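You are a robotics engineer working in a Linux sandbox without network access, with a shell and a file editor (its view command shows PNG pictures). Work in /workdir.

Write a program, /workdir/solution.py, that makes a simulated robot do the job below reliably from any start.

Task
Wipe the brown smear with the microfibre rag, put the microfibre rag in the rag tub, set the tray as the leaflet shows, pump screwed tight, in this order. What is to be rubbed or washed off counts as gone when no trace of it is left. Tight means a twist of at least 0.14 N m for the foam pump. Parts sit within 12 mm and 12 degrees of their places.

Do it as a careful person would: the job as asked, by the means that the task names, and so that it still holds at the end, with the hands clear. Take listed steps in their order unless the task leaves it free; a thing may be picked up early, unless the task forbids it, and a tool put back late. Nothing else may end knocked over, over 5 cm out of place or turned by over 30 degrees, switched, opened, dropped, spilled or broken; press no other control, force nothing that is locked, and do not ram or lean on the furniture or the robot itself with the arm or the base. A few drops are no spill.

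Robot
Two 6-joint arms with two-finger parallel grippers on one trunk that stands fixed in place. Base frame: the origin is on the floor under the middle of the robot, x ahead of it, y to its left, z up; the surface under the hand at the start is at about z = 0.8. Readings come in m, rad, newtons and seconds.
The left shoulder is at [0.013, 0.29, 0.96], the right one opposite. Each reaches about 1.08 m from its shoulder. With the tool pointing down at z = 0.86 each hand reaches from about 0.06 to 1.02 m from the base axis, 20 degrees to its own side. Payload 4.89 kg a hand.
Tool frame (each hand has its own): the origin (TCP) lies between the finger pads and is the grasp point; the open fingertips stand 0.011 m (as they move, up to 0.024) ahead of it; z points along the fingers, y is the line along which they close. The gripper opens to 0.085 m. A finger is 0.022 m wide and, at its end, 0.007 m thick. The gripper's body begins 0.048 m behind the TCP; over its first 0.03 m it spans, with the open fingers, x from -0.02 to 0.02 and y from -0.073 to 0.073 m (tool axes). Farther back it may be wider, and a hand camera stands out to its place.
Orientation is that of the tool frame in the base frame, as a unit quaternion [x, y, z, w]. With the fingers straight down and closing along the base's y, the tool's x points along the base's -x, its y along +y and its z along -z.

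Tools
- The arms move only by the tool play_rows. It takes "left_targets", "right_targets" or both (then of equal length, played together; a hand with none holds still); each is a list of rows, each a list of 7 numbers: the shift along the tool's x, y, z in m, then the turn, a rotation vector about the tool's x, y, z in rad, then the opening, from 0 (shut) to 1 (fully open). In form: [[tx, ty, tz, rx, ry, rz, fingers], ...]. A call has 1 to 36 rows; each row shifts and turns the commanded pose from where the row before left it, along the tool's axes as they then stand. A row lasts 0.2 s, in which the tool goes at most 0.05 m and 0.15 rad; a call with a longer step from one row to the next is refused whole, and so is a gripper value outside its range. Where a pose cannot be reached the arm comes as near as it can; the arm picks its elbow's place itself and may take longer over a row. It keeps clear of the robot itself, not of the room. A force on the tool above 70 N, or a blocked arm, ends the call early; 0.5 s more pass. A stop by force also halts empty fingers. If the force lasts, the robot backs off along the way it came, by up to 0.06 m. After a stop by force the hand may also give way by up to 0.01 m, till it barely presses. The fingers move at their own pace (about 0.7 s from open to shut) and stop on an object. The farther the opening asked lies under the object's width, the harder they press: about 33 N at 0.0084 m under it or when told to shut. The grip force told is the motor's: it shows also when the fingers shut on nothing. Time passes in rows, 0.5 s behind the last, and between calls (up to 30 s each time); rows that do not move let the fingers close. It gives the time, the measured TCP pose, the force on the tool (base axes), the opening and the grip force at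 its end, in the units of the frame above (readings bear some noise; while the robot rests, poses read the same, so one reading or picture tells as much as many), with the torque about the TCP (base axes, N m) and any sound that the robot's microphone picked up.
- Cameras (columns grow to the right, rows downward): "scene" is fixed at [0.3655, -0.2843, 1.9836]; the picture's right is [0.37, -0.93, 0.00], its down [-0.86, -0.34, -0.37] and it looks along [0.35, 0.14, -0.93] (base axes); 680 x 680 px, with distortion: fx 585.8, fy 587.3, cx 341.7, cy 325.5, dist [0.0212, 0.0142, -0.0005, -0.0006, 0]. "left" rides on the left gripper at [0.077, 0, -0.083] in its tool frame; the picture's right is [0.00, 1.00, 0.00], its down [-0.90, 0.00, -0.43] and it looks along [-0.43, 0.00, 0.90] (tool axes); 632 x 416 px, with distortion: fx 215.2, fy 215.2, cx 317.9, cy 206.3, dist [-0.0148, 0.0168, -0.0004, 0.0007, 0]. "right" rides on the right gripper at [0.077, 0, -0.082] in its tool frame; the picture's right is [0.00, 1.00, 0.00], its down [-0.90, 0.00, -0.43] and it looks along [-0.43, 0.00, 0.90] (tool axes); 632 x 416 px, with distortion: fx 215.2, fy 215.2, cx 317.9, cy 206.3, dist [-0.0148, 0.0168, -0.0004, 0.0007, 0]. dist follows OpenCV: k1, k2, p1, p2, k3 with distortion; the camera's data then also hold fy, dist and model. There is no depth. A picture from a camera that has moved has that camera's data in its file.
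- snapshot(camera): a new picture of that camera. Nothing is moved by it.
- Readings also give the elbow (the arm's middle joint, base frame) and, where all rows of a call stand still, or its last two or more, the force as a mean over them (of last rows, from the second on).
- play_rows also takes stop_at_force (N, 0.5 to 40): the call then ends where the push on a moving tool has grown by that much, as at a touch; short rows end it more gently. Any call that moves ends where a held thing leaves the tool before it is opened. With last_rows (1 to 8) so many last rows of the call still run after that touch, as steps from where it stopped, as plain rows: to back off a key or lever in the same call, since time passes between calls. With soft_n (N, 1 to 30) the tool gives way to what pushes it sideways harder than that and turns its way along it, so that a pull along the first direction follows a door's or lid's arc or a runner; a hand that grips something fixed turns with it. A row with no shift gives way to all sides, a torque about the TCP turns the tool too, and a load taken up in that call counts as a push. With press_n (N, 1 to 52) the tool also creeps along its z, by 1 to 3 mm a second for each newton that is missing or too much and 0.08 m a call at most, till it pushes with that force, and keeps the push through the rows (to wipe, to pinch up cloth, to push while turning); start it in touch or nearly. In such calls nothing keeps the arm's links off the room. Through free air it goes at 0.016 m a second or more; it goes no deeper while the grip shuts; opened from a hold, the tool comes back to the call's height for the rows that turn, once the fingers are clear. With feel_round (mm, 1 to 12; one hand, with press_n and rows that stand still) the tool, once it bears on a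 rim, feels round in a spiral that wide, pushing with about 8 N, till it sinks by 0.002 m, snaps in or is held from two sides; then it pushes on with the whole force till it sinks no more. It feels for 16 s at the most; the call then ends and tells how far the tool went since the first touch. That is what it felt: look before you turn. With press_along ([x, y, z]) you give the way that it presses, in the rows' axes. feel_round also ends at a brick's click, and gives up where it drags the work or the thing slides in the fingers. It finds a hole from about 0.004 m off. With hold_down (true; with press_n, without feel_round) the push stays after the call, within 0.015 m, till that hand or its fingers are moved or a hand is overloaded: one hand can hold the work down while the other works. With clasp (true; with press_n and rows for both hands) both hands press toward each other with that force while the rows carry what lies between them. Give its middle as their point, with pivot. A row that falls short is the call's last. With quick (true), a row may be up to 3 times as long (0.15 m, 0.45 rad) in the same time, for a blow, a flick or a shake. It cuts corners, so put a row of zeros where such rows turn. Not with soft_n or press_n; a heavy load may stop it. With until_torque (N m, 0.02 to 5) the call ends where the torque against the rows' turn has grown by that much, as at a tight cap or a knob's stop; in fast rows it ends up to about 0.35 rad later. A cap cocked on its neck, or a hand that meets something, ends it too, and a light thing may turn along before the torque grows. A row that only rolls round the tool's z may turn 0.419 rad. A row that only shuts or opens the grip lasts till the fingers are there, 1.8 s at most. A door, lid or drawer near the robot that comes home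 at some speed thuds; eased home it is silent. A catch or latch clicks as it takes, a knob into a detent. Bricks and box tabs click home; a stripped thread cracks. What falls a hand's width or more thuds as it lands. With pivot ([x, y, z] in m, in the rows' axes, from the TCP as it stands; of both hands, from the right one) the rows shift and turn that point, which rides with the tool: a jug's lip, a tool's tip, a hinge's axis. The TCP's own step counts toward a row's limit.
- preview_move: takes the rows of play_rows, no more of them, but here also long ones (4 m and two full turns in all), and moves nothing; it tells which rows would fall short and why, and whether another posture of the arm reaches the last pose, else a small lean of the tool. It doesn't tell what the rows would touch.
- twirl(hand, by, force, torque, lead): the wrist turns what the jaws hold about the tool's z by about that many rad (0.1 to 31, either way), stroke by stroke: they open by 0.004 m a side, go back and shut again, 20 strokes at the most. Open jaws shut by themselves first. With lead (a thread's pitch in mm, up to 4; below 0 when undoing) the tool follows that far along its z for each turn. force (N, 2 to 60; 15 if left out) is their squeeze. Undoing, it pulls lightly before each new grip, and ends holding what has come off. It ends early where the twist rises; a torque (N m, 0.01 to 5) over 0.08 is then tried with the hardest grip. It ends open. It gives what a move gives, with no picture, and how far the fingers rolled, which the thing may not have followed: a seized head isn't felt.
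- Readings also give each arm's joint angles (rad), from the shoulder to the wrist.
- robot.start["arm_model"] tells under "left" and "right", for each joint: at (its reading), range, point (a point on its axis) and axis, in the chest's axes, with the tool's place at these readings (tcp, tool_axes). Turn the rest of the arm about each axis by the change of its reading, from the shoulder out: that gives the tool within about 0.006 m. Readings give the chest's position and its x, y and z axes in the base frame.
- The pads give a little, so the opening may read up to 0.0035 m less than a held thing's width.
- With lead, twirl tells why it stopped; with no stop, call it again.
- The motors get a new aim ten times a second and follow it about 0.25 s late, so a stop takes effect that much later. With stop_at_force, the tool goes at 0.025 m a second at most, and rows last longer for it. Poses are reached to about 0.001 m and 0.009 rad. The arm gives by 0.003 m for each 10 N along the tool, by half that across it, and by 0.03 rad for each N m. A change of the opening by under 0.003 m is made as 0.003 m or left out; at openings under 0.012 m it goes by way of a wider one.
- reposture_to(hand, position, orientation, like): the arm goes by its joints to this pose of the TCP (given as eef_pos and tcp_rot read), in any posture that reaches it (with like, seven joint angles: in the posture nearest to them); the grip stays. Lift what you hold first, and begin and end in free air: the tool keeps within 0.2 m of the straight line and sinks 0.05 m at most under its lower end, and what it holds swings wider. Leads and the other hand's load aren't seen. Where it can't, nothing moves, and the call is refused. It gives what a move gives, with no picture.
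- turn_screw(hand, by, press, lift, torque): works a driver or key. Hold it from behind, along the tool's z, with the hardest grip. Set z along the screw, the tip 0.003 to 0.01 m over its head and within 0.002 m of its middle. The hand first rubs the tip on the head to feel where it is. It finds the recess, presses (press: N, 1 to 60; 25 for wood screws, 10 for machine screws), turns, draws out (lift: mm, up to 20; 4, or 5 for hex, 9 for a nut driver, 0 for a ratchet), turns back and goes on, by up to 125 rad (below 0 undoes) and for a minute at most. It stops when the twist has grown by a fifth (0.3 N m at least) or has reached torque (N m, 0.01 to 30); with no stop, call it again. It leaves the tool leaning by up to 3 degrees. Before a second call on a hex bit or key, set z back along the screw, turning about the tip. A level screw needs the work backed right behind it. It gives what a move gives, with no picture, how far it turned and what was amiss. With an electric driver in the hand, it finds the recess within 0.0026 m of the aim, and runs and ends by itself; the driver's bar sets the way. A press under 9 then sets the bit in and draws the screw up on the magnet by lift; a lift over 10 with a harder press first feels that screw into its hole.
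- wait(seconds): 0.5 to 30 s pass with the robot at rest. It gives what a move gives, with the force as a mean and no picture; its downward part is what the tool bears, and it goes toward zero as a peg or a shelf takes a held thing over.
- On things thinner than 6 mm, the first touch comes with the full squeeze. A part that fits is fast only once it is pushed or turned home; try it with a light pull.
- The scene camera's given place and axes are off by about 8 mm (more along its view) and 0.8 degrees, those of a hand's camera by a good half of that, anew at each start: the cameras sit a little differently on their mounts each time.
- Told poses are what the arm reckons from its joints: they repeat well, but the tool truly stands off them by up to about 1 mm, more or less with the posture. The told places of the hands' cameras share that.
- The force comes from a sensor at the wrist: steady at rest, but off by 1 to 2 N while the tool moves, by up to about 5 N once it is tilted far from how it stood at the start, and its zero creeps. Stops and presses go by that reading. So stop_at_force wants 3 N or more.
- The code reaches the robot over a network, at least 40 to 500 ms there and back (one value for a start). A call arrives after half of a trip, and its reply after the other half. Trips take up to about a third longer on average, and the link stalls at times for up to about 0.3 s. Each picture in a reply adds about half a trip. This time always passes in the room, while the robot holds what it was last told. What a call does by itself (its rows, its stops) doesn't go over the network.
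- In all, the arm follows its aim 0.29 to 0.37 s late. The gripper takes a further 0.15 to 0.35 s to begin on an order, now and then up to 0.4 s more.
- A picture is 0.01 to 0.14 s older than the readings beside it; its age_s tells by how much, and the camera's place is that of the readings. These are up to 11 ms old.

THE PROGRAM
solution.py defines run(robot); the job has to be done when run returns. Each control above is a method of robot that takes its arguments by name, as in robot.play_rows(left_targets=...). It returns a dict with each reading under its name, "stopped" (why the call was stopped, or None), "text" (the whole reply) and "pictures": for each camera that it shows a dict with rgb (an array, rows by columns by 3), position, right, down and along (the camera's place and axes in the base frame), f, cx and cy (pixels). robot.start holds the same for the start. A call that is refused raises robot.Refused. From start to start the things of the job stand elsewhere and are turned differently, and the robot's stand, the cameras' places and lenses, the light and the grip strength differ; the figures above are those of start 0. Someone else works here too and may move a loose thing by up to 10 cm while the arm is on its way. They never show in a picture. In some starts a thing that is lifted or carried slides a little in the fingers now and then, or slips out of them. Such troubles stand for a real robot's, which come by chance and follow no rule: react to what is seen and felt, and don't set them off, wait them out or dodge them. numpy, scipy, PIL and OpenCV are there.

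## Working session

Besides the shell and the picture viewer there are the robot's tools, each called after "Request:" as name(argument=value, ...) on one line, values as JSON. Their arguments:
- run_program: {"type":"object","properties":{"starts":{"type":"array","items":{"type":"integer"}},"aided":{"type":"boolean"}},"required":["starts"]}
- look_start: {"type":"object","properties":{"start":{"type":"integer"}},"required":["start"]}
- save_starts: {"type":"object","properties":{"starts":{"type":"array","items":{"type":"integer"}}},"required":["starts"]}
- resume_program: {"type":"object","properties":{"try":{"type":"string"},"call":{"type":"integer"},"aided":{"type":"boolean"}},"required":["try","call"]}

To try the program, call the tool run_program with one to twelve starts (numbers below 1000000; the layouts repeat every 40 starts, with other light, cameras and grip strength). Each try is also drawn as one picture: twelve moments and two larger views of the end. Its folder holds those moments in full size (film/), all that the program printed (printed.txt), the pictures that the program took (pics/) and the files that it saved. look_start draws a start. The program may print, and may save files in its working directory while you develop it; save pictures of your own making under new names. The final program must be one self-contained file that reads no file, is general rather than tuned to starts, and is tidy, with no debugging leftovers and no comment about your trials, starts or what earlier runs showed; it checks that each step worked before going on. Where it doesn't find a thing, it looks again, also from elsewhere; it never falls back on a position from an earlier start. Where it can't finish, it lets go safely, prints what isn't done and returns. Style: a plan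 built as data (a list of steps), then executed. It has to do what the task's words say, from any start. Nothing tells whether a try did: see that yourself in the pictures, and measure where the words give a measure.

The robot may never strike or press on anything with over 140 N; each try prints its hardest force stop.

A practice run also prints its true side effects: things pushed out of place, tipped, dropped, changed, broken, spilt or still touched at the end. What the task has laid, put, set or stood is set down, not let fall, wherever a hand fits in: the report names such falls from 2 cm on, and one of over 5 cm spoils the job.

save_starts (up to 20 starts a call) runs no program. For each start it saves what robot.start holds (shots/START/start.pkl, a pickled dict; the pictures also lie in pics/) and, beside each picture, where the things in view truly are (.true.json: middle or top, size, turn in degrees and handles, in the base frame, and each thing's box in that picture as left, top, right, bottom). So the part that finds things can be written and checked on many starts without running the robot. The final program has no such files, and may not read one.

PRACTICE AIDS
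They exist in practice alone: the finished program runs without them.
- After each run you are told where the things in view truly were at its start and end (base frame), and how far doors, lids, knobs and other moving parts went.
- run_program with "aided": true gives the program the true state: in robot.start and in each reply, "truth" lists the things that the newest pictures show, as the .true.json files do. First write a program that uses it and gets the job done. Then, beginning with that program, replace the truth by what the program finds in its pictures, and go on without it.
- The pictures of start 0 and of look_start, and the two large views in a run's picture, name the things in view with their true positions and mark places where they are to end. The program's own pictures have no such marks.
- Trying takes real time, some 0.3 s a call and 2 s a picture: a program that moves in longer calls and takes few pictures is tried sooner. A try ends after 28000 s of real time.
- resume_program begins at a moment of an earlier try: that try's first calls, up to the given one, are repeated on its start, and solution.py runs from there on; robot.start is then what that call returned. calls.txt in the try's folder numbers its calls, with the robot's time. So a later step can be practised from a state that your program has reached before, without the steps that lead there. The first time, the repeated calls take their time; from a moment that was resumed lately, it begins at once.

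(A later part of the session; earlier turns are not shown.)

```bash
cd /workdir && ls && wc -l src/* && cat mk.py && cat o.sh && cat lg.py && cat mock.py
```

```text
__pycache__
base.py
cal.pkl
cal2.pkl
col.pkl
crop.py
d1.pkl
d2.pkl
dev.py
dev2.py
ed.py
fixed.pkl
kin.py
lg.py
m0.txt
m1.txt
mk.py
mock.py
mont.py
o.sh
pics
rt.py
runs
shape.py
shots
show.py
slide.py
solution.py
src
src_old
start0
t1.py
t2.py
t3.py
t4.py
t5.py
t6.py
t7.py
t8.py
t9.py
truth.py
util.py
v
wrap.py
x1.py
    91 src/a_geometry.py
   194 src/b_models.py
   151 src/c_views.py
   284 src/d_fitting.py
   141 src/e_arms.py
   263 src/f_scene.py
   306 src/g_planning.py
   220 src/h_skills.py
   431 src/i_job.py
  2081 total
"""python mk.py final | python mk.py dev [LAST=n] [RESUME=('014_start0',3)] [STOP_ON_FAIL=0] [EXTRA=@file]"""
import sys,dev
src=dev.source()
if sys.argv[1]=='dev':
    o=dict(LAST='None',RESUME='None',STOP_ON_FAIL='1',EXTRA='None'); o.update(a.split('=',1) for a in sys.argv[2:])
    if o['EXTRA'].startswith('@'): o['EXTRA']=repr(open(o['EXTRA'][1:]).read())
    src+='\n'+''.join(f'{k} = {v}\n' for k,v in o.items())+open('/workdir/wrap.py').read()
open('/workdir/solution.py','w').write(src); compile(src,'solution.py','exec'); print(len(src.splitlines()),'lines')
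#!/bin/bash
# compact view of out.txt: o.sh run starts...
r=$1; shift
for s in "$@"; do echo "== $s"; grep -v "done: " runs/${r}_start$s/out.txt | sed -e 's/ miniature//g; s/setback //; s/the //g; s/ cost / c/; s/ w 0[.0-9]* tilt / t/; s/ roll / r/; s/ to \(tray\|None\|block\|dish\|bottle\|left glass\|right glass\)$/>\1/' | awk '{k=$0; sub(/^\[[^]]*\] /,"",k); if(k==p){n++} else {if(n)printf " x%d",n+1; n=0; printf "%s%s",(NR>1?"; ":""),$0}; p=k} END{print ""}' | sed -e 's/ [0-9]*s\]/]/g' | cut -c1-${W:-2500}; done
"""log tools: R=Run('015_start0'); R.view(n); R.scene(state); R.report(); R.show([...])"""
import dev,pickle,sys,glob,os,cv2,numpy as np,types
from util import grid,save
C=dev.core()
def rgb(v): return np.clip(v.colour**.7*170,0,255).astype(np.uint8)
class Run:
    def __init__(s,name):
        s.name=name; s.d=pickle.load(open(f'/workdir/runs/{name}/log.pkl','rb')); s.log={l['n']:l for l in s.d['log']}; s.ev=s.d['ev']; s.cams={}
    def reply(s,n):
        o={}
        for k in sorted(s.log):
            if k<=n: o.update(s.log[k]['reply'])
        return o
    def pic(s,n):
        l=s.log[n]; h=l['kw']['camera']; ns=[k for k in sorted(s.log) if s.log[k]['name']=='snapshot']
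        if n<min(e['n'] for e in s.ev): return Run(s.d['resume'][0]).pic(n)
        f=sorted(glob.glob(f'/workdir/runs/{s.name}/pics/*.png'),key=lambda f:int(os.path.basename(f).split('_')[0]))[ns.index(n)-len(ns)]; assert h in f
        return h,dict(l['cam'][h],rgb=cv2.imread(f)[...,::-1].copy())
    def view(s,n):
        h,p=s.pic(n); r=types.SimpleNamespace(start=s.reply(n),snapshot=lambda camera:dict(pictures={camera:p})); A=C.Arms(r)
        c=A.cameras[h]=s.cams.get(h) or C.Camera(p,A.tool(h)); s.cams[h]=c; vars(c).update(s.d['end']['cams'][h]); v=A.view(h); v.n=n; v.hand=h; return v
    def scene(s,st):
        sc=C.Scene(C.KINDS)
        for k,d in st['things'].items():
            t=sc[k]; t.pose,t.lost,t.votes,t.riders=d['pose'],d['lost'],d['votes'],[sc[r] for r in d['riders']]
        sc.low,sc.high,sc.smear=st['low'],st['high'],st['smear']; return sc
    def state(s,n):
        """beliefs after all that followed call n"""
        e=[e for e in s.ev if e['n']>n]; return e[0]['state'] if e else s.d['end']
    def at(s,n): return [e for e in s.ev if e['n']==n and e['what']=='view'][0]['state']
    def truth(s,n,kind,near):
        ts=[dev.true_pose(C,t) for t in s.reply(n).get('truth') or [] if dev.KIND.get(t['name'])==kind]
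        m=C.MODELS[kind]; return min(ts,key=lambda T:C.norm(m.middle(T)-m.middle(near))) if ts else None
    def err(s,n,name,W):
        k=C.KINDS[name]; m=C.MODELS[k]; T=s.truth(n,k,W)
        if T is None: return '?'
        d=(m.middle(W)-m.middle(T))*1000; return f"{d[0]:.1f},{d[1]:.1f},{d[2]:.1f} {np.degrees(m.error(W,T)[1]):.0f}d"+(f" lean{np.degrees(C.lean(W)):.0f}/{np.degrees(C.lean(T)):.0f}" if max(C.lean(W),C.lean(T))>.02 else '')
    def report(s,a=24,b=9999,only=None):
        for e in s.ev:
            if a<=e['n']<=b and e['what']!='view' and (not only or any(o in e['thing'] for o in only)):
                W0=e['state']['things'][e['thing']]['pose']; W=e['after']
                print(e['n'],e['what'][-4:],e['thing'][:9],'|',s.err(e['n'],e['thing'],W0) if W0 is not None else '','->',s.err(e['n'],e['thing'],W) if W is not None else None,'' if e['out'] or e['what']=='track_in_hand' else 'LOST')
    def draw(s,n,cls=False,before=False,k=1,names=None,crop=(0,340,66,566)):
        v=s.view(n); sc=s.scene(s.at(n) if before else s.state(n)); im=cv2.resize(dev.classmap(v) if cls else rgb(v),None,fx=k,fy=k,interpolation=cv2.INTER_CUBIC)
        for t in sc.known():
            if names is not None and t.name not in names or ((t.middle-v.eye)@v.pose[:3,2]<.03): continue
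            for part,pts,_ in C.outline(v,t.model,t.pose):
                for a in (v.project(C.apply(t.pose,pts))+.5)*k-.5:
                    if 0<=a[0]<im.shape[1] and 0<=a[1]<im.shape[0]: im[int(a[1]+.5)-(k>1):int(a[1]+.5)+1,int(a[0]+.5)-(k>1):int(a[0]+.5)+1]=(255,0,255) if t.lost else (255,0,0)
        im=np.ascontiguousarray(im[int(crop[0]*k):int(crop[1]*k),int(crop[2]*k):int(crop[3]*k)]); cv2.putText(im,f'{s.name[9:]}:{n}',(4,16),0,.55,(255,255,0),2); return im
    def calls(s,a,b):
        for n in range(a,b+1):
            if n not in s.log: continue
            l=s.log[n]; r=l['reply']; kw=l['kw']; h=kw.get('camera') or ('left' if 'left_targets' in kw else 'right')
            if l['name']=='snapshot': print(n,'snap',h); continue
            print(n,h[0],len(kw[h+'_targets']),'op%.4f'%(kw[h+'_targets'][-1][6]*.085),*[k[:7] for k in kw if 'targets' not in k],r[h+'_eef_pos'],'w',r[h+'_width'],'g',r[h+'_grasp_force'],'F',r[h+'_contact_force'],(r['stopped'] or '')[:70])
"""kinematic dry run of the plan on true layouts: python mock.py 'range(40)' [v]"""
import dev,truth,pickle,sys,time,numpy as np,builtins,traceback
C=dev.core(); FIX=pickle.load(open('fixed.pkl','rb')); V=len(sys.argv)>2
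class Robot:
    class Refused(Exception): pass
    def __init__(s):
        s.T={h:C.PARKED[h].copy() for h in C.HANDS}; s.w={h:.085 for h in C.HANDS}; s.t=0; s.turn=0; s.twisting=False; s.obj={h:0 for h in C.HANDS}; s.start=s.read(); s.minease=1
    def read(s,stopped=None):
        o=dict(stopped=stopped,time=s.t)
        for h in C.HANDS: o.update({h+'_eef_pos':s.T[h][:3,3],h+'_tcp_rot':C.Rotation.from_matrix(s.T[h][:3,:3]).as_quat(),h+'_width':s.w[h],h+'_ft_torque':[0,0,.3*(s.turn>9.4 and s.w[h]<.04 and s.twisting)],h+'_grasp_force':9})
        return o
    def play_rows(s,**kw):
        h='left' if 'left_targets' in kw else 'right'; stopped=None; s.t+=.9
        assert 1<=len(kw[h+'_targets'])<=36
        for r in kw[h+'_targets']:
            assert C.norm(r[:3])<=.05 and C.norm(r[3:6])<=.15 and 0<=r[6]<=1,r
            s.T[h]=s.T[h]@C.pose(r[:3],r[3:6]); s.t+=.2; s.w[h]=max(r[6]*.085,s.obj[h] if r[6]*.085<s.obj[h] else 0)
            if r[6]*.085>s.obj[h]+.001 and s.w[h]>0 and s.closed.get(h): s.obj[h]=0; s.closed[h]=False; s.twisting=False
            if r[6]*.085<s.obj[h]: s.closed[h]=True
            s.minease=min(s.minease,C.Posture(h,s.T[h]).ease)
            if 'until_torque' in kw:
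                s.turn+=r[5]; s.twisting=True
                if s.turn>9.4: stopped='torque'; break
        return s.read(stopped)
class FV:
    def __init__(s,tool): s.tool=tool
def view(a,h): a.robot.t+=.5; return FV(a.tool(h))
C.Arms.view=view; C.Scene.review=lambda *a,**k:None; C.Scene.track=lambda s,t,v:True; C.Scene.track_in_hand=lambda *a:True
C.Scene.locate=lambda s,t,v,**k:setattr(t,'lost',False) or True; C.Scene.agreement=lambda *a:(1,1); C.Scene.traces=lambda s,v:np.zeros((0,2)); C.Worker.read_label=lambda s,t:None
close=C.Worker.close_on
def close_on(s,h,t,tool,w,q): s.arms.robot.obj[h]=w; return close(s,h,t,tool,w,q)
C.Worker.close_on=close_on
take=C.Worker.take; NOTE=[]
def take2(s,t,tr):
    T=t.pose@tr.grasp; tl=np.degrees(C.lean(T@C.DOWN))
    if V or tr.cost>2.5 or (tr.goal.support is None and not len(s.scene.smear)): NOTE.append(f"{t.name[:9]}:{tr.hand[0]} c{tr.cost:.1f} t{tl:.0f}{'' if tr.goal.support else ' aside'}")
    take(s,t,tr)
C.Worker.take=take2
drag=C.Worker.drag
def drag2(s,t,w): NOTE.append(f'drag {t.name} {w[:2].round(2)}'); return drag(s,t,w)
C.Worker.drag=drag2
sf=C.Arms.set_fingers
def sf2(a,h,w,rows=1,**o):
    if w==0: a.robot.obj[h]=.007
    return sf(a,h,w,rows,**o)
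C.Arms.set_fingers=sf2
C.print=lambda *a:NOTE.append(' '.join(map(str,a))) if not a[0].startswith(('done','the pump is tight')) else None
def make(s):
    r=Robot(); r.closed={}; j=C.Job(r); sc=j.scene; tt=dev.true_things(C,s); T=truth.things(s); sm=np.array(T['brown smear'][0]['centre'][:2])
    for t in sc.things.values():
        m=[i for i,(k,W) in enumerate(tt) if k==t.kind]
        if m: t.move_to(tt.pop(m[0])[1])
    for t in sc.things.values():
        if t.pose is not None and t.kind!='pump': t.pose=t.model.grounded(t.pose,.8)
    sc['leaflet'].move_to(FIX[s]['leaflet'] if s in FIX else C.shift(*(sm+[.265,-.29]),.8)); sc['stand'].move_to(FIX[s]['stand'] if s in FIX else C.shift(*(sm+[.192,-.522]),.8))
    sc.low,sc.high=sm+[-.34,-.985],sm+[.503,.413]
    G=C.GRID.reshape(-1,2); full=G[np.max((G-sm)@(E:=C.ConvexHull(C.SMEAR_OUTLINE).equations)[:,:2].T+E[:,2],1)<0]
    def patch(views,paints,level,but,near=None):
        if 'smear' in paints: return full[sc.gaps(C.raised(full,.802)[:,None],0.)[:,3:].min(-1)>0]
        W=sc['tub'].pose if getattr(j,'stowed',0) else sc['tray'].pose
        return G[(np.abs(C.apply(C.inverse(W),C.raised(G,.8))[:,:2])<[.09,.05]).all(1)]
    sc.patch_of=patch; sc.smear=full; sc.locate_smear=lambda v:1; j.rag=patch(0,['rag'],0,0)
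    ot=j.over_tub
    def ot2(): j.stowed=1; return ot()
    j.over_tub=ot2
    return j
if __name__=='__main__':
  for s in eval(sys.argv[1]):
    NOTE.clear(); j=make(s); c0=time.process_time(); C.TRIES=1
    try:
        for st in C.PLAN[1:]:
            if not C.carry_out(j,st): break
    except Exception: NOTE.append(traceback.format_exc()[-600:])
    print(s,f'{j.arms.robot.t:.0f}s cpu {time.process_time()-c0:.0f} ease {j.arms.robot.minease:.1f}','; '.join(NOTE),flush=True)
```

```bash
cd /workdir && cat src/a_geometry.py src/b_models.py
```

```text
"""Wipe the smear, put the rag in its tub and set the guest tray as the leaflet shows.

Every thing is known by a model made of convex parts. The hand cameras find the models by
colour and fix them by their outlines; grasps and paths are sampled and checked against the
same models. Poses are 4x4 matrices in the base frame, often in batches.
"""
from collections import namedtuple

import cv2
import numpy as np
from scipy.spatial import ConvexHull
from scipy.spatial.distance import cdist
from scipy.spatial.transform import Rotation

HANDS = ("left", "right")
COUNTER = 0.8
UP = np.array([0.0, 0.0, 1.0])
RANDOM = np.random.default_rng(1)


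# ------------------------------------------------------------------ geometry

def pose(at=(0.0, 0.0, 0.0), turn=(0.0, 0.0, 0.0)):
    """Poses from positions and rotation vectors."""
    at, turn = np.broadcast_arrays(np.asarray(at, float), np.asarray(turn, float))
    out = np.zeros(at.shape[:-1] + (4, 4))
    matrices = Rotation.from_rotvec(turn.reshape(-1, 3).copy()).as_matrix()
    out[..., :3, :3] = matrices.reshape(at.shape + (3,))
    out[..., :3, 3] = at
    out[..., 3, 3] = 1.0
    return out


def shift(x=0.0, y=0.0, z=0.0):
    return pose(np.stack(np.broadcast_arrays(x, y, z), -1))


def spin(axis, angle):
    """Poses that turn by `angle` about the axis "x", "y" or "z"."""
    return pose(turn=np.multiply.outer(angle, np.eye(3)["xyz".index(axis)]))


def inverse(poses):
    return np.linalg.inv(poses)


def apply(poses, points):
    return points @ np.swapaxes(poses[..., :3, :3], -1, -2) + poses[..., None, :3, 3]


def norm(vectors):
    return np.sqrt(np.sum(np.square(vectors), axis=-1))


def turn_of(poses):
    return Rotation.from_matrix(poses[..., :3, :3]).as_rotvec()


def heading(vector):
    return np.arctan2(vector[..., 1], vector[..., 0])


def wrap(angle, period=2 * np.pi):
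    return (angle + period / 2) % period - period / 2


def lean(poses):
    """The angle between the poses' z and the vertical."""
    return np.arccos(np.clip(poses[..., 2, 2], -1.0, 1.0))


def nudged(start, steps, about):
    """`start` shifted by steps[:3] and turned by steps[3:] about one of its own points."""
    steps = np.asarray(steps, float)
    centre = start[..., :3, :3] @ about + start[..., :3, 3]
    return pose(centre + steps[..., :3], steps[..., 3:]) @ pose(-centre) @ start


def between(start, end, shares):
    """Poses on the straight way from one pose to another."""
    shares = np.asarray(shares, float)[:, None]
    return nudged(start, shares * np.r_[end[:3, 3] - start[:3, 3], turn_of(end @ inverse(start))],
                  np.zeros(3))


def directions(count):
    """Unit vectors spread evenly over the sphere."""
    k = np.arange(count) + 0.5
    z = 1 - 2 * k / count
    flat = np.sqrt(1 - z * z)
    return np.stack([flat * np.cos(2.399963 * k), flat * np.sin(2.399963 * k), z], -1)


# ------------------------------------------------------------------ models

class Part:
    """A convex solid: a rectangle of half sides `core`, grown by the radii of a profile (z, r).

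    The role is "solid", "bulk" (solid, but without a clear outline), "patch" (printed on a
    face) or "line" (a thin printed outline). A solid with a `wall` is hollow along its z.
    """

    def __init__(self, paints, profile, core=(0.0, 0.0), at=None, role="solid", wall=0.0):
        self.paints, self.role, self.wall = tuple(paints.split()), role, wall
        self.flat = role in ("patch", "line")
        at = np.eye(4) if at is None else at
        heights, radii = np.array(profile, float).T
        self.core, self.radius = np.array(core, float), radii.max()
        self.middle = at @ shift(z=(heights.min() + heights.max()) / 2)
        self.half_height = np.ptp(heights) / 2
        count = 4 * int(1 + 45 * np.sqrt(self.radius))
        angle = (np.arange(count) + 0.5) * 2 * np.pi / count
        ring = np.stack([np.cos(angle), np.sin(angle)], -1) / (1 - (np.pi / count) ** 2 / 3)
        self.corners = apply(at, np.vstack(
            [np.c_[np.sign(ring) * self.core + r * ring, np.full(count, z)] for z, r in profile]))
        self.hull = ConvexHull(self.corners)
        self.planes = np.unique(self.hull.equations.round(6), axis=0)

    def holds(self, points):
        return np.max(points @ self.planes[:, :3].T + self.planes[:, 3], axis=1) < 2e-5

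    def distance(self, points):
        """How far the points lie outside the part, taken at its greatest radius throughout."""
        local = np.abs((points - self.middle[:3, 3]) @ self.middle[:3, :3])
        x, y = (local[:, :2] - self.core).T
        side = np.hypot(x.clip(0), y.clip(0)) + np.maximum(x, y).clip(max=0) - self.radius
        if self.wall:
            side = np.maximum(side, -side - self.wall)
        end = local[:, 2] - self.half_height
        return np.hypot(side.clip(0), end.clip(0)) + np.maximum(side, end).clip(max=0)

    def screens(self, eye, points, depth, margin=3e-4):
        """Whether the sight lines to the points, drawn out `depth` times, pass through the part."""
        height = self.planes[:, :3] @ eye + self.planes[:, 3] - margin
        rate = (points - eye) @ self.planes[:, :3].T
        cut = -height / np.where(np.abs(rate) < 1e-9, 1e-9, rate)
        return np.where(rate < 0, cut, 0.0).max(1) < np.where(rate >= 0, cut, np.inf).min(1).clip(max=depth)

    def samples(self, count):
        """Points spread over the surface, and their normals."""
        triangles, normals = self.corners[self.hull.simplices], self.hull.equations[:, :3]
        order = np.argsort(normals[:, 2].round(1) * 100 + heading(normals))
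        areas = np.cumsum(norm(np.cross(triangles[:, 1] - triangles[:, 0], triangles[:, 2] - triangles[:, 0]))[order])
        chosen = order[np.searchsorted(areas, (np.arange(count) + 0.5) / count * areas[-1])]
        return np.einsum("nk,nkj->nj", RANDOM.dirichlet(np.ones(3), count), triangles[chosen]), normals[chosen]


def box(paints, low, high, at=None, role="solid"):
    low, high = np.array(low), np.array(high)
    at = (np.eye(4) if at is None else at) @ shift(*(low + high)[:2] / 2)
    return Part(paints, [(low[2], 4e-4), (high[2], 4e-4)], (high - low)[:2] / 2 - 4e-4, at, role)


def patch(paints, z, radius, x=0.0, y=0.0, core=(0.0, 0.0), role="patch"):
    return Part(paints, [(z - 1e-4, radius), (z + 1e-4, radius)], core, shift(x, y), role)


class Model:
    """A kind of thing, with its origin under its middle and its z up.

    `key` is the paint that gives it away, `symmetry` the number of turns about z in which it
    looks the same (0 for a round thing), and `rests` the ways it can lie other than upright.
    Its front is its -x side; a `label` (radius, lower edge, upper edge) is wrapped round that.
    """

    def __init__(self, key, parts, symmetry=0, rests=(), label=None, count=220):
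        self.key, self.parts, self.symmetry, self.label = key, parts, symmetry, label
        self.solids = [part for part in parts if not part.flat]
        self.corners = np.vstack([part.corners for part in self.solids])
        self.corners = self.corners[ConvexHull(self.corners).vertices]
        self.centre = (self.corners.min(0) + self.corners.max(0)) / 2
        self.reach = norm(self.corners - self.centre).max()
        self.height = self.corners[:, 2].max()
        self.rests = np.array([self.grounded(rest, 0.0) for rest in (np.eye(4), *rests)])
        painted = [part for part in parts if part.role != "line"]
        self.coats = sorted({part.paints for part in painted})
        shares = np.array([part.hull.area for part in painted]) ** 0.6
        samples = []
        for k, part in enumerate(painted):
            points, normals = part.samples(int(count * shares[k] / shares.sum()) + 2)
            keep = normals @ part.middle[:3, 2] > (0.5 if part.flat else -2)
            for other in painted[k + 1:] if part.flat else painted:
                keep &= ~other.holds(points) | (other is part)
            if label and "label" not in part.paints:
                keep &= (points[:, 2] < label[1]) | (points[:, 2] > label[2])
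            samples.append((points[keep], normals[keep], np.full(keep.sum(), self.coats.index(part.paints))))
        self.points, self.normals, self.coat_of = (np.concatenate(column) for column in zip(*samples))
        self.halo_normals = directions(160)
        heights = self.halo_normals @ self.corners.T
        extremes = self.corners[heights.argmax(1)]
        blend = np.exp((heights - heights.max(1, keepdims=True)) / (0.25 * self.reach))
        rims = blend @ self.corners / blend.sum(1, keepdims=True)
        self.halo = rims + (heights.max(1) + 0.006 - np.sum(rims * self.halo_normals, 1))[:, None] * self.halo_normals
        self.shell = np.vstack([np.unique(extremes[::2], axis=0), self.points[::len(self.points) // 40 + 1]])

    def lowest(self, poses):
        return (poses[..., 2, :3] @ self.corners.T).min(-1) + poses[..., 2, 3]

    def grounded(self, poses, level):
        """The poses raised or lowered till the thing touches the height `level`."""
        return shift(z=level - self.lowest(poses)) @ poses

    def middle(self, poses):
        return poses[..., :3, :3] @ self.centre + poses[..., :3, 3]

    def alike(self, where):
        """The poses in which the thing would look as it does in this one."""
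        return where @ spin("z", np.linspace(0, 2 * np.pi, self.symmetry or 24, endpoint=False))

    def error(self, where, goal):
        """The distance and the angle by which a pose misses a goal, leaving symmetry aside."""
        turns = turn_of(inverse(self.alike(goal)) @ where)
        angle = norm(turns).min() if self.symmetry else lean(inverse(goal) @ where)
        return norm(self.middle(where) - self.middle(goal)), angle


LYING = spin("y", np.pi / 2)
HOLE_PITCH, HOLE_FLOOR, TRAY_FLOOR, DISH_FLOOR = 0.04, 0.005, 0.004, 0.004
LABEL_SPAN, NOZZLE_SPAN, NOZZLE_HEIGHT = np.radians(112), np.radians(9), 0.158
BOTTLE_MARK, GLASS_MARK, BLOCK_MARK = (.0848, 0.0), (.0176, .089), (-.0794, 0.0)
SMEAR_OUTLINE = np.array([(.025, .084), (.045, .045), (.048, -.005), (.028, -.06), (-.015, -.087),
                          (-.043, -.08), (-.052, -.045), (-.04, .01), (-.012, .058)])


def miniature(paint):
    return Model(paint, [Part(paint, [(0, .0125), (.002, .0134), (.06, .0134), (.065, .0105)]),
                         Part("white card", [(.066, .01), (.082, .01)])],
                 symmetry=1, rests=[LYING], label=(.0135, .025, .057), count=200)


MODELS = {
    "tray": Model("brown", [
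        Part("brown hole", [(0, .145), (.022, .1536)], wall=.015),
        Part("brown hole", [(0, .14), (TRAY_FLOOR, .14)], role="bulk"),
        patch("gold", TRAY_FLOOR, .0302, *BOTTLE_MARK, role="line"),
        patch("gold", TRAY_FLOOR, .0302, *GLASS_MARK, role="line"),
        patch("gold", TRAY_FLOOR, .0302, GLASS_MARK[0], -GLASS_MARK[1], role="line"),
        patch("gold", TRAY_FLOOR, .004, core=(.0268, .0385), role="line"),
        patch("gold", TRAY_FLOOR, .004, *BLOCK_MARK, core=(.0202, .0612), role="line")], symmetry=1, count=400),
    "tub": Model("blue", [
        Part("blue", [(0, .008), (.044, .015)], (.099, .059), wall=.007),
        Part("blue", [(0, .008), (.004, .008)], (.099, .059), role="bulk")], symmetry=2, count=400),
    "leaflet": Model("white", [
        box("white", (0, -.211, 0), (.003, .211, .309), spin("y", 0.515)),
        box("white card steel counter", (.006, -.211, 0), (.19, .211, .002), role="bulk"),
        box("white card steel counter", (0, -.211, 0), (.002, .211, .268), shift(.188) @ spin("y", -0.13), "bulk")],
        symmetry=1, count=900),
    "stand": Model("steel", [box("steel white card murk", low, high) for low, high in (
        ((-.0245, -.0275, .099), (.0245, .0275, .102)), ((-.0245, -.0275, 0), (.0245, -.0245, .102)),
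        ((-.0245, .0245, 0), (.0245, .0275, .102)), ((-.0295, -.0295, 0), (.0295, .0295, .003)))], symmetry=2),
    "bottle": Model("green", [
        Part("green label", [(0, .0247), (.003, .027), (.087, .027), (.0964, .0246), (.1056, .015)]),
        Part("green", [(.1056, .0141), (.1245, .0141)], wall=.003)],
        symmetry=1, rests=[LYING], label=(.027, .016, .078)),
    "pump": Model("mint", [
        Part("tube glass", [(0, .0022), (.07, .0022)]),
        Part("white card", [(.069, .004), (.078, .009), (.093, .009)]),
        Part("white card", [(.093, .0183), (.1145, .0183), (.119, .012)]),
        Part("white card", [(.119, .0063), (.137, .0063)]),
        Part("mint", [(.137, .0103), (.151, .0115)]),
        Part("mint", [(.151, .0115), (.157, .0157), (.162, .0145), (.165, .009)]),
        Part("mint", [(-.0345, .004), (-.01, .005)], at=shift(z=NOZZLE_HEIGHT) @ LYING)],
        symmetry=1, rests=[spin("y", np.radians(-78)), spin("x", np.radians(93)), spin("x", np.radians(-93))]),
    "dish": Model("teal", [
        Part("teal", [(0, .006), (.014, .009), (.016, .008)], (.0185, .03), wall=.004),
        Part("teal", [(0, .005), (DISH_FLOOR, .005)], (.0185, .03), role="bulk")], symmetry=2, count=300),
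    "soap": Model("yellow", [
        Part("yellow", [(0, .0015), (.0013, .0045), (.0045, .0058), (.017, .0058), (.0205, .0045), (.0218, .0015)],
             (.013, .024))], symmetry=2, rests=[LYING], count=140),
    "glass": Model("glass", [Part("glass murk tube", [(0, .0223), (.085, .0258)], wall=.003)], rests=[spin("y", 1.53)]),
    "cover": Model("leaf", [
        Part("card white", [(0, .029), (.016, .029)], role="bulk"),
        patch("card white", .016, .029), patch("leaf", .0162, .0079),
        patch("leaf", .0162, .0177, role="line")]),
    "block": Model("wood", [box("wood", (-.021, -.0625, 0), (.021, .0625, .024))]
                   + [patch("hole wood brown black", .024, .0142, y=k * HOLE_PITCH) for k in (-1, 0, 1)],
                   symmetry=2, rests=[LYING], count=300),
    "orange": miniature("orange"), "blue": miniature("blue"), "pink": miniature("pink"),
}
OPEN_PADS = Model("black", [
    Part("black steel murk", profile, core, shift(z=z) @ spin("x", side * np.pi / 2), role)
    for side in (-1, 1) for profile, core, z, role in (
        ([(.0426, .005), (.0496, .005)], (.006, .015), -.0094, "solid"),
        ([(.047, .001), (.06, .001)], (.012, .02), -.012, "bulk"),
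        ([(.04, .001), (.06, .001)], (.014, .01), -.033, "bulk"))], count=8)
```

```bash
cd /workdir && cat src/g_planning.py
```

```text
# ------------------------------------------------------------------ planning

STAND_OFF, LIFT, FINGER_ROOM = 0.085, 0.04, 0.0045
ANY_SIDE = np.radians(np.arange(0, 360, 15))
ENDS, SIDES = np.radians([0, 180]), np.radians([90, 270])
NO_LOAD = np.zeros((0, 4))
PARKED = {"left": shift(0.33, 0.25, 1.12) @ DOWN, "right": shift(0.36, -0.42, 1.12) @ DOWN}
PARKED_BALLS = {hand: Posture(hand, tool).balls(FULL_OPENING) for hand, tool in PARKED.items()}
# A cover is hooked over one side of the rim at a slant, drawn against it and levelled: its poses over its seat.
HOOKING = np.array([shift(0.027 + aside, 0, height) @ spin("y", slant) @ shift(-0.027) for aside, height, slant in (
    (.007, .021, .26), (.007, .01, .26), (-.002, .007, .26), (-.002, .0045, .26), (-.001, .0045, 0))])
COLLAR_GRIP, COLLAR_WIDTH, COLLAR_OPENING = shift(z=0.124) @ DOWN, 0.0366, 0.052


class Setback(Exception):
    """Something went wrong that another try may mend."""


class Grasps:
    """The ways to grip a kind of thing, as tool poses in its frame.

    Each grip gives its width, the turns about z that it allows, the height of the fingers'
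    lowest corner, how far they reach past the thing's axis, and a cost.
    """

    def __init__(self, kind, squeeze, *grips):
        self.squeeze, found = squeeze, []
        for width, turns, low, bite, cost in grips:
            turn, tilt = (a.ravel() for a in np.meshgrid(turns, np.radians(np.arange(-110, 111, 10))))
            height = low + bite * np.abs(np.cos(tilt)) + 0.011 * np.abs(np.sin(tilt))
            poses = shift(z=height) @ spin("z", turn) @ spin("y", tilt) @ DOWN @ shift(z=bite - fingertip(width))
            balls = apply(poses[:, None] @ shift(z=-np.linspace(0, 0.06, 7)), hand_balls(width + 2 * FINGER_ROOM))
            gaps = np.min([part.distance(balls.reshape(-1, 3)) for part in MODELS[kind].solids], axis=0)
            poses = poses[(gaps.reshape(balls.shape[:-1]) - BALL_RADII[:balls.shape[2]]).min((1, 2)) > 0.002]
            found.append((poses, np.full(len(poses), width), np.full(len(poses), cost)))
        self.poses, self.widths, self.costs = (np.concatenate(column) for column in zip(*found))


GRASPS = {
    "bottle": Grasps("bottle", .012, (.054, ANY_SIDE, .064, .01, 0), (.054, ANY_SIDE, .04, .012, .1)),
    "pump": Grasps("pump", .012, (COLLAR_WIDTH, ANY_SIDE, .09, .009, 0), (.0314, ANY_SIDE, .143, .006, 3)),
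    "dish": Grasps("dish", .007, (.055, SIDES, .0035, .004, 0), (.078, ENDS, .0035, .004, .2)),
    "soap": Grasps("soap", .007, (.0376, SIDES, .0135, .003, 0), (.0596, ENDS, .0135, .003, .1)),
    "glass": Grasps("glass", .005, (.05, ANY_SIDE, .05, .012, 0)),
    "cover": Grasps("cover", .004, (.058, ANY_SIDE, .0035, .004, 0)),
    "block": Grasps("block", .009, (.042, SIDES, .005, .006, 0)),
    **dict.fromkeys(("orange", "blue", "pink"), Grasps(
        "pink", .009, (.027, ANY_SIDE, .042, .012, 0), (.027, ANY_SIDE, .04, .005, .3)))}
STEADYING = Grasps("bottle", .012, *((.054, ANY_SIDE, low, .012, 0) for low in (.024, .032, .042)))

Transfer = namedtuple("Transfer", "cost hand grasp width goal")
NO_TRANSFER = Transfer(np.inf, None, None, None, None)


class Goal:
    """Where a thing is to go: any of some poses on a support or on the counter, `sink` deep within it."""

    def __init__(self, places, support=None, sink=0.0):
        self.places, self.support, self.sink, self.rise = places, support, sink, sink + 0.025

    @property
    def poses(self):
        return self.places if self.support is None else self.support.pose @ self.places

    def met_by(self, thing):
        misses = np.array([thing.model.error(thing.pose, where) for where in self.poses])
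        return not thing.lost and (misses < [0.007, 0.22 if thing.kind == "pump" else 0.135]).all(1).any()


def gazing(target, yaw, pitch, distance):
    """Tool poses whose camera sees a point, clear of the fingers, along `yaw` and `pitch` from straight down."""
    eyes = pose(target) @ spin("z", yaw) @ spin("y", -pitch) @ shift(z=distance) @ DOWN
    return eyes @ spin("y", 0.22) @ shift(-0.077, 0, 0.083)


def strain(hand, *tools):
    """The cost of how near to its limits the arm comes in the given batches of poses."""
    ease = np.min([Posture(hand, batch).ease for batch in np.broadcast_arrays(*tools)], axis=0)
    return np.where(ease > 0, 1.5 * (1 - ease) ** 2, np.inf)


def station_strain(hand, tools, rise):
    """The cost of gripping or letting go in these poses, of standing off from them and of rising."""
    slant = lean(tools @ DOWN)
    return (strain(hand, tools, tools @ shift(z=-STAND_OFF), shift(z=rise) @ tools)
            + np.where(slant < 1.45, 0.6 * slant * (1 + slant), np.inf) + 0.4 * (-tools[..., 2, 0]).clip(0))


def crowding(gaps, room=0.015):
    """The cost of gaps to obstacles (the last axis) that are less than `room`."""
    return np.where(gaps.min(-1) > 0.001, np.sum((1 - gaps / room).clip(0) ** 2, -1), np.inf)


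def apart(balls, others):
    """How far each set of one arm's balls stays from all the given sets of the other's."""
    big = BALL_RADII > 0.02
    gaps = cdist(balls[..., big, :].reshape(-1, 3), others[..., big, :].reshape(-1, 3))
    gaps = (gaps.reshape(len(gaps), -1, big.sum()) - BALL_RADII[big]).min((1, 2))
    return (gaps.reshape(balls.shape[:-2] + (-1,)) - BALL_RADII[big]).min(-1)


class Planner:
    """Chooses grasps, resting places, viewpoints and ways that keep clear of the scene."""

    def __init__(self, scene, arms):
        self.scene, self.arms = scene, arms

    def gaps(self, hand, tools, width, but=()):
        """How far the arm would stay from the counter, the walls, each thing and, last, the other arm when parked."""
        balls = Posture(hand, tools).balls(width)
        return np.concatenate([self.scene.gaps(balls, 1.1 * BALL_RADII - 0.0007, but),
                               (apart(balls, PARKED_BALLS[other(hand)])[..., None] / 3 - 0.008).clip(max=FAR)], -1)

    def detour(self, hand, tools):
        """The cost of getting from where the hand is to these poses."""
        here = self.arms.tool(hand)
        return (0.15 * np.abs(Posture(hand, tools).roll - Posture(hand, here).roll)
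                + norm(tools[..., :3, 3] - here[:3, 3]))

    def station_crowding(self, hand, tools, widths, rise, but, support=None):
        """The cost of what the hand comes near to at a grasp. It may come close to what the thing rests on."""
        rooms = [0.004, 0.015, 0.015, *(0.004 if thing in (support, self.scene["tray"]) else 0.015
                                        for thing in self.scene.known(but)), 0.015]
        opened = tools[:, None] @ shift(z=-np.array([0, 0.02, 0.05, STAND_OFF]))
        shut = shift(z=[0, rise / 2, rise]) @ tools[:, None]
        widths = np.minimum(widths[:, None] + np.repeat([2 * FINGER_ROOM, 0], [4, 3]), FULL_OPENING)
        return 2 * crowding(self.gaps(hand, np.concatenate([opened, shut], 1), widths, but).min(1), np.array(rooms))

    def transfer(self, thing, start, goal):
        """The cheapest way to take a thing from a pose to a goal in a single grasp."""
        grasps, goals, best = GRASPS[thing.kind], goal.poses, NO_TRANSFER
        for hand in HANDS:
            picks = start @ grasps.poses
            first = grasps.costs + station_strain(hand, picks, LIFT) + 0.3 * self.detour(hand, picks)
            usable = np.flatnonzero(first < best.cost)
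            places = goals[:, None] @ grasps.poses[usable]
            costs = first[usable] + station_strain(hand, places, goal.rise)
            costs += 0.05 * np.abs(Posture(hand, places).roll - Posture(hand, picks[usable]).roll)
            live = costs.min(0) < best.cost
            if not live.any():
                continue
            costs[:, live] += self.station_crowding(hand, picks[usable[live]], grasps.widths[usable[live]], LIFT, [thing])
            order = np.argsort(costs.ravel())
            for chunk in np.split(order, range(150, 1501, 150))[:-1]:
                place, k = np.unravel_index(chunk[costs.ravel()[chunk] < best.cost], costs.shape)
                if len(k):
                    widths = grasps.widths[usable[k]]
                    totals = costs[place, k] + self.station_crowding(
                        hand, places[place, k], widths, goal.rise, [thing, *thing.riders], goal.support)
                    n = totals.argmin()
                    if totals[n] < best.cost:
                        best = Transfer(totals[n], hand, grasps.poses[usable[k[n]]], widths[n], goal)
        return best

    def placement(self, hand, thing, goal):
        """Which of a goal's poses the held thing is best brought to."""
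        tools = shift(z=0.003) @ goal.poses @ inverse(thing.pose) @ self.arms.tool(hand)
        widths = np.full(len(tools), self.arms.width(hand))
        costs = (station_strain(hand, tools, goal.rise) + self.detour(hand, tools)
                 + self.station_crowding(hand, tools, widths, goal.rise, [thing, *thing.riders], goal.support))
        if np.isinf(costs.min()) and (goal.support or len(costs) > 1):
            raise Setback(f"{thing} cannot be set down there as it is held")
        return costs.argmin()

    def hooking(self, hand, cover, glass, seat):
        """The tool's poses for hooking the held cover over a glass, from the side that suits the arm best."""
        sides = spin("z", ANY_SIDE[::2])[:, None]
        tools = seat @ sides @ HOOKING @ inverse(sides) @ inverse(cover.pose) @ self.arms.tool(hand)
        costs = (strain(hand, tools).max(1) + lean(tools[:, 0] @ DOWN)
                 + crowding(self.gaps(hand, tools, self.arms.width(hand), [cover, glass]).min(1)))
        return tools[costs.argmin()]

    def free_spots(self, thing, towards, count):
        """Roomy points of the counter near a given one, well away from the smear and from each other."""
        spots = GRID[::8, ::8].reshape(-1, 2)
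        spots = spots[self.scene.on_counter(spots, thing.model.reach + 0.03) & (spots[:, 0] > 0.4)]
        size = thing.model.reach if thing.kind in ("pump", "block") or not thing.upright else 0.03
        room = self.scene.gaps(np.c_[spots, np.full(len(spots), COUNTER + 0.02)][:, None], size + 0.04, [thing])
        costs = norm(spots - towards[:2]) + 0.5 * crowding(room[:, 1:] + 0.025, 0.06).clip(max=20)
        costs += 9.0 * (cdist(spots, self.scene.smear[::10]) < RAG_SWEEP + size + 0.01).any(1)
        for _ in range(count):
            spot = spots[costs.argmin()]
            costs += norm(spots - spot) < 0.12
            yield spot

    def resting_poses(self, thing, spot, turns):
        """Poses of the thing on a spot of the counter: upright if it is, or else in any way that it can lie."""
        rests = thing.model.rests[1:] if thing.kind == "pump" else thing.model.rests[:1 if thing.upright else None]
        poses = (spin("z", np.linspace(0, 2 * np.pi, turns, endpoint=False))[:, None] @ rests).reshape(-1, 4, 4)
        return pose((np.r_[spot, 0] - thing.model.middle(poses)) * [1, 1, 0] + COUNTER * UP) @ poses

    def relay(self, thing, goal):
        """The cheapest transfer to a resting place from which the goal can be reached, costed with that."""
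        best = NO_TRANSFER
        for spot in self.free_spots(thing, (thing.middle + 2 * goal.poses[0, :3, 3]) / 3 * [0.7, 1, 1], 2):
            for rest in self.resting_poses(thing, spot, 8 if thing.model.symmetry else 1):
                first = self.transfer(thing, thing.pose, Goal(rest[None]))
                if first.cost < best.cost:
                    cost = first.cost + self.transfer(thing, rest, goal).cost
                    best = first._replace(cost=cost) if cost < best.cost else best
        return best

    def opening(self, hand, tool, width):
        """The opening with which the fingers best keep clear of a thing and its neighbours."""
        widths = np.minimum(width + 2 * np.linspace(0.013, FINGER_ROOM, 5), FULL_OPENING)
        tools = np.broadcast_to(tool @ shift(z=-np.array([0, 0.02, 0.05])), (5, 3, 4, 4))
        return widths[np.argmin(np.sum((1 - self.gaps(hand, tools, widths[:, None]).min(1) / 0.012).clip(0) ** 2, -1))]

    def stance(self, hand, points, width, yaws=ANY_SIDE):
        """The cost and the orientation, leaning as little as may be, that best bring the tool to all the points."""
        yaw, tilt, side = (a.ravel() for a in np.meshgrid(yaws, np.radians([0, 8, 16, 24, 32]), ANY_SIDE[::3]))
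        turns = pose(turn=tilt[:, None] * SPOKES[(side / ROUND[1]).round().astype(int)]) @ spin("z", yaw) @ DOWN
        tools = pose(points) @ turns[:, None]
        costs = (strain(hand, tools, shift(z=0.16) @ tools).max(1) + 4 * tilt ** 2 + 12 * turns[:, 2, 1] ** 2
                 + crowding(self.gaps(hand, tools, width)[..., 1:].min(1), 0.03) + self.detour(hand, tools[:, 0]))
        return costs.min(), turns[costs.argmin()]

    def steadying(self, bottle):
        """The cost, the hand and the tool pose that best steady a bottle while the other hand screws the pump on."""
        def profile(balls):
            return np.stack([norm(balls[..., :2] - bottle[:2, 3]), balls[..., 2]], -1).reshape(-1, 2)

        but, options = [self.scene["bottle"], self.scene["pump"]], []
        above = bottle @ shift(z=0.017) @ spin("z", ANY_SIDE[::2]) @ COLLAR_GRIP
        swept = apply(shift(z=[0, 0.015, 0.03, 0.05]) @ above[0], hand_balls(COLLAR_OPENING))
        radii = BALL_RADII[:swept.shape[1]]
        for hand in HANDS:
            driver, tools = other(hand), bottle @ STEADYING.poses
            costs = (station_strain(hand, tools, 0.0) + strain(driver, above, shift(z=LIFT) @ above).min()
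                     + crowding(self.gaps(driver, above, COLLAR_OPENING, but).min(0))
                     + self.station_crowding(hand, tools, STEADYING.widths, 0.0, but))
            balls = Posture(hand, tools).balls(0.054)
            between_arms = apart(balls, Posture(driver, above).balls(COLLAR_OPENING))
            between_hands = (cdist(profile(balls), profile(swept)) - np.tile(radii, len(swept))).min(1)
            between_hands = (between_hands.reshape(len(tools), -1) - BALL_RADII).min(1)
            costs += 3 * crowding(np.c_[between_arms - 0.02, 3 * between_hands - 0.01], 0.05)
            options.append((costs.min(), hand, tools[costs.argmin()]))
        return min(options, key=lambda option: option[0])

    def viewpoint(self, hands, target, sides, pitch, distance, but=()):
        """A hand and a tool pose whose camera sees a point from about one of the given sides and this pitch."""
        side, slope, far, flip = (a.ravel() for a in np.meshgrid(
            ANY_SIDE, pitch + np.array([-0.17, 0, 0.17]), distance + np.array([0, 0.06, 0.12]), ENDS))
        tools = gazing(target, side + np.pi - flip, slope * np.cos(flip), far)
        eyes = apply(tools, np.array([[0.077, 0, -0.083]]))
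        sight = target + (eyes - target) * np.linspace(0.05, 0.6, 12)[:, None]
        costs = (np.abs(wrap(side[:, None] - sides)).min(1) ** 2 + 4 * (slope - pitch) ** 2 + 4 * (far - distance)
                 + 2.0 * (self.scene.gaps(sight, 0.004, but)[:, 3:].min(-1) < 0))
        options = []
        for hand in hands:
            totals = (costs + strain(hand, tools) + self.detour(hand, tools)
                      + crowding(self.gaps(hand, tools, FULL_OPENING) - 0.012, 0.025))
            if len(hands) == 1:
                totals += crowding(apart(Posture(hand, tools).balls(FULL_OPENING), self.arms.balls(other(hand)))[:, None] - 0.05, 0.05)
            options.append((totals.min(), hand, tools[totals.argmin()]))
        cost, hand, tool = min(options, key=lambda option: option[0])
        if np.isinf(cost):
            raise Setback("no camera can be brought there")
        return hand, tool

    def ways(self, hand, start, end, count):
        """Random ways that rise, cross in a bow while the tool turns, and sink."""
        low = min(start[2, 3], end[2, 3])
        height = low + np.where(np.arange(count) < 16, 0.02 * np.arange(count), RANDOM.uniform(0, 0.3, count))
        wild = np.arange(count)[:, None] >= 16
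        share = np.linspace(0, 1, 25)
        places = start[:3, 3] + share[:, None] * (end - start)[:3, 3] + np.zeros((count, 1, 3))
        places[..., :2] += (4 * share * (1 - share))[:, None] * (wild * RANDOM.normal(size=(count, 2)) * 0.09)[:, None]
        places[..., 2] = height[:, None].clip(start[2, 3]) * (1 - share) + height[:, None].clip(end[2, 3]) * share
        *_, z, w = Rotation.from_matrix((end @ inverse(start))[:3, :3]).as_quat()
        unrolled = Posture(hand, start).roll - Posture(hand, end).roll
        yaw = unrolled + wrap(2 * np.arctan2(z, w) - unrolled)
        progress = share ** np.exp(wild * RANDOM.normal(size=(count, 1)) * 0.3)
        rest = turn_of(inverse(start) @ spin("z", -yaw) @ end)
        crossing = spin("z", progress * yaw) @ start @ pose(turn=progress[..., None] * rest)
        crossing[..., :3, 3] = places
        legs = np.linspace(0, 1, 4, endpoint=False)[:, None, None]
        return np.concatenate([start + legs * (crossing[:, :1] - start), crossing,
                               end + legs[::-1] * (crossing[:, -1:] - end)], 1)

    def route(self, hand, end, load=NO_LOAD, but=()):
        """Poses, one row apart, that take the tool and its load (balls in its frame) clear of all to a pose."""
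        start, width = self.arms.tool(hand), max(self.arms.opening[hand], min(self.arms.width(hand), FULL_OPENING))
        radii = np.r_[BALL_RADII, load[:, 3]]
        for count in (50, 200, 200):
            ways = self.ways(hand, start, end, count)
            posture = Posture(hand, ways)
            balls = posture.balls(width)
            gaps = np.concatenate([self.scene.gaps(np.concatenate([balls, apply(ways, load[:, :3])], -2), radii, but),
                                   apart(balls, self.arms.balls(other(hand)))[..., None] / 2], -1)
            least = np.minimum(gaps[:, :1], gaps[:, -1:]).clip(max=0.012) - 0.003
            free = ((gaps > least).all((1, 2)) & (posture.ease > posture.ease[0, 0].clip(max=0) - 0.1).all(1)
                    & (np.abs(np.diff(posture.roll)) < 1.5).all(1))
            lengths = norm(np.diff(ways[..., :3, 3], axis=1)) + 0.1 * np.abs(np.diff(posture.roll))
            heights = ways[:, 1:, 2, 3] - COUNTER
            burden = (1 + 60 * np.sum((1 - gaps[:, 1:] / 0.033).clip(0) ** 2, -1) + (1 - posture.ease[:, 1:]) ** 2
                      + (20 * (heights - heights.min()) if len(load) else 40 * (0.14 - heights).clip(0)))
            costs = np.where(free, np.sum(lengths * burden, 1), np.inf)
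            if free.any():
                way = ways[costs.argmin()]
                legs = [paced(leg, pace)[1:] for leg, pace in ((way[:5], 0.022), (way[4:-4], ROW_SHIFT), (way[-5:], 0.022))
                        if not np.allclose(leg[0], leg[-1], atol=1e-4)]
                return np.concatenate([way[:1], *legs])
        raise Setback(f"no free way for the {hand} hand")
```

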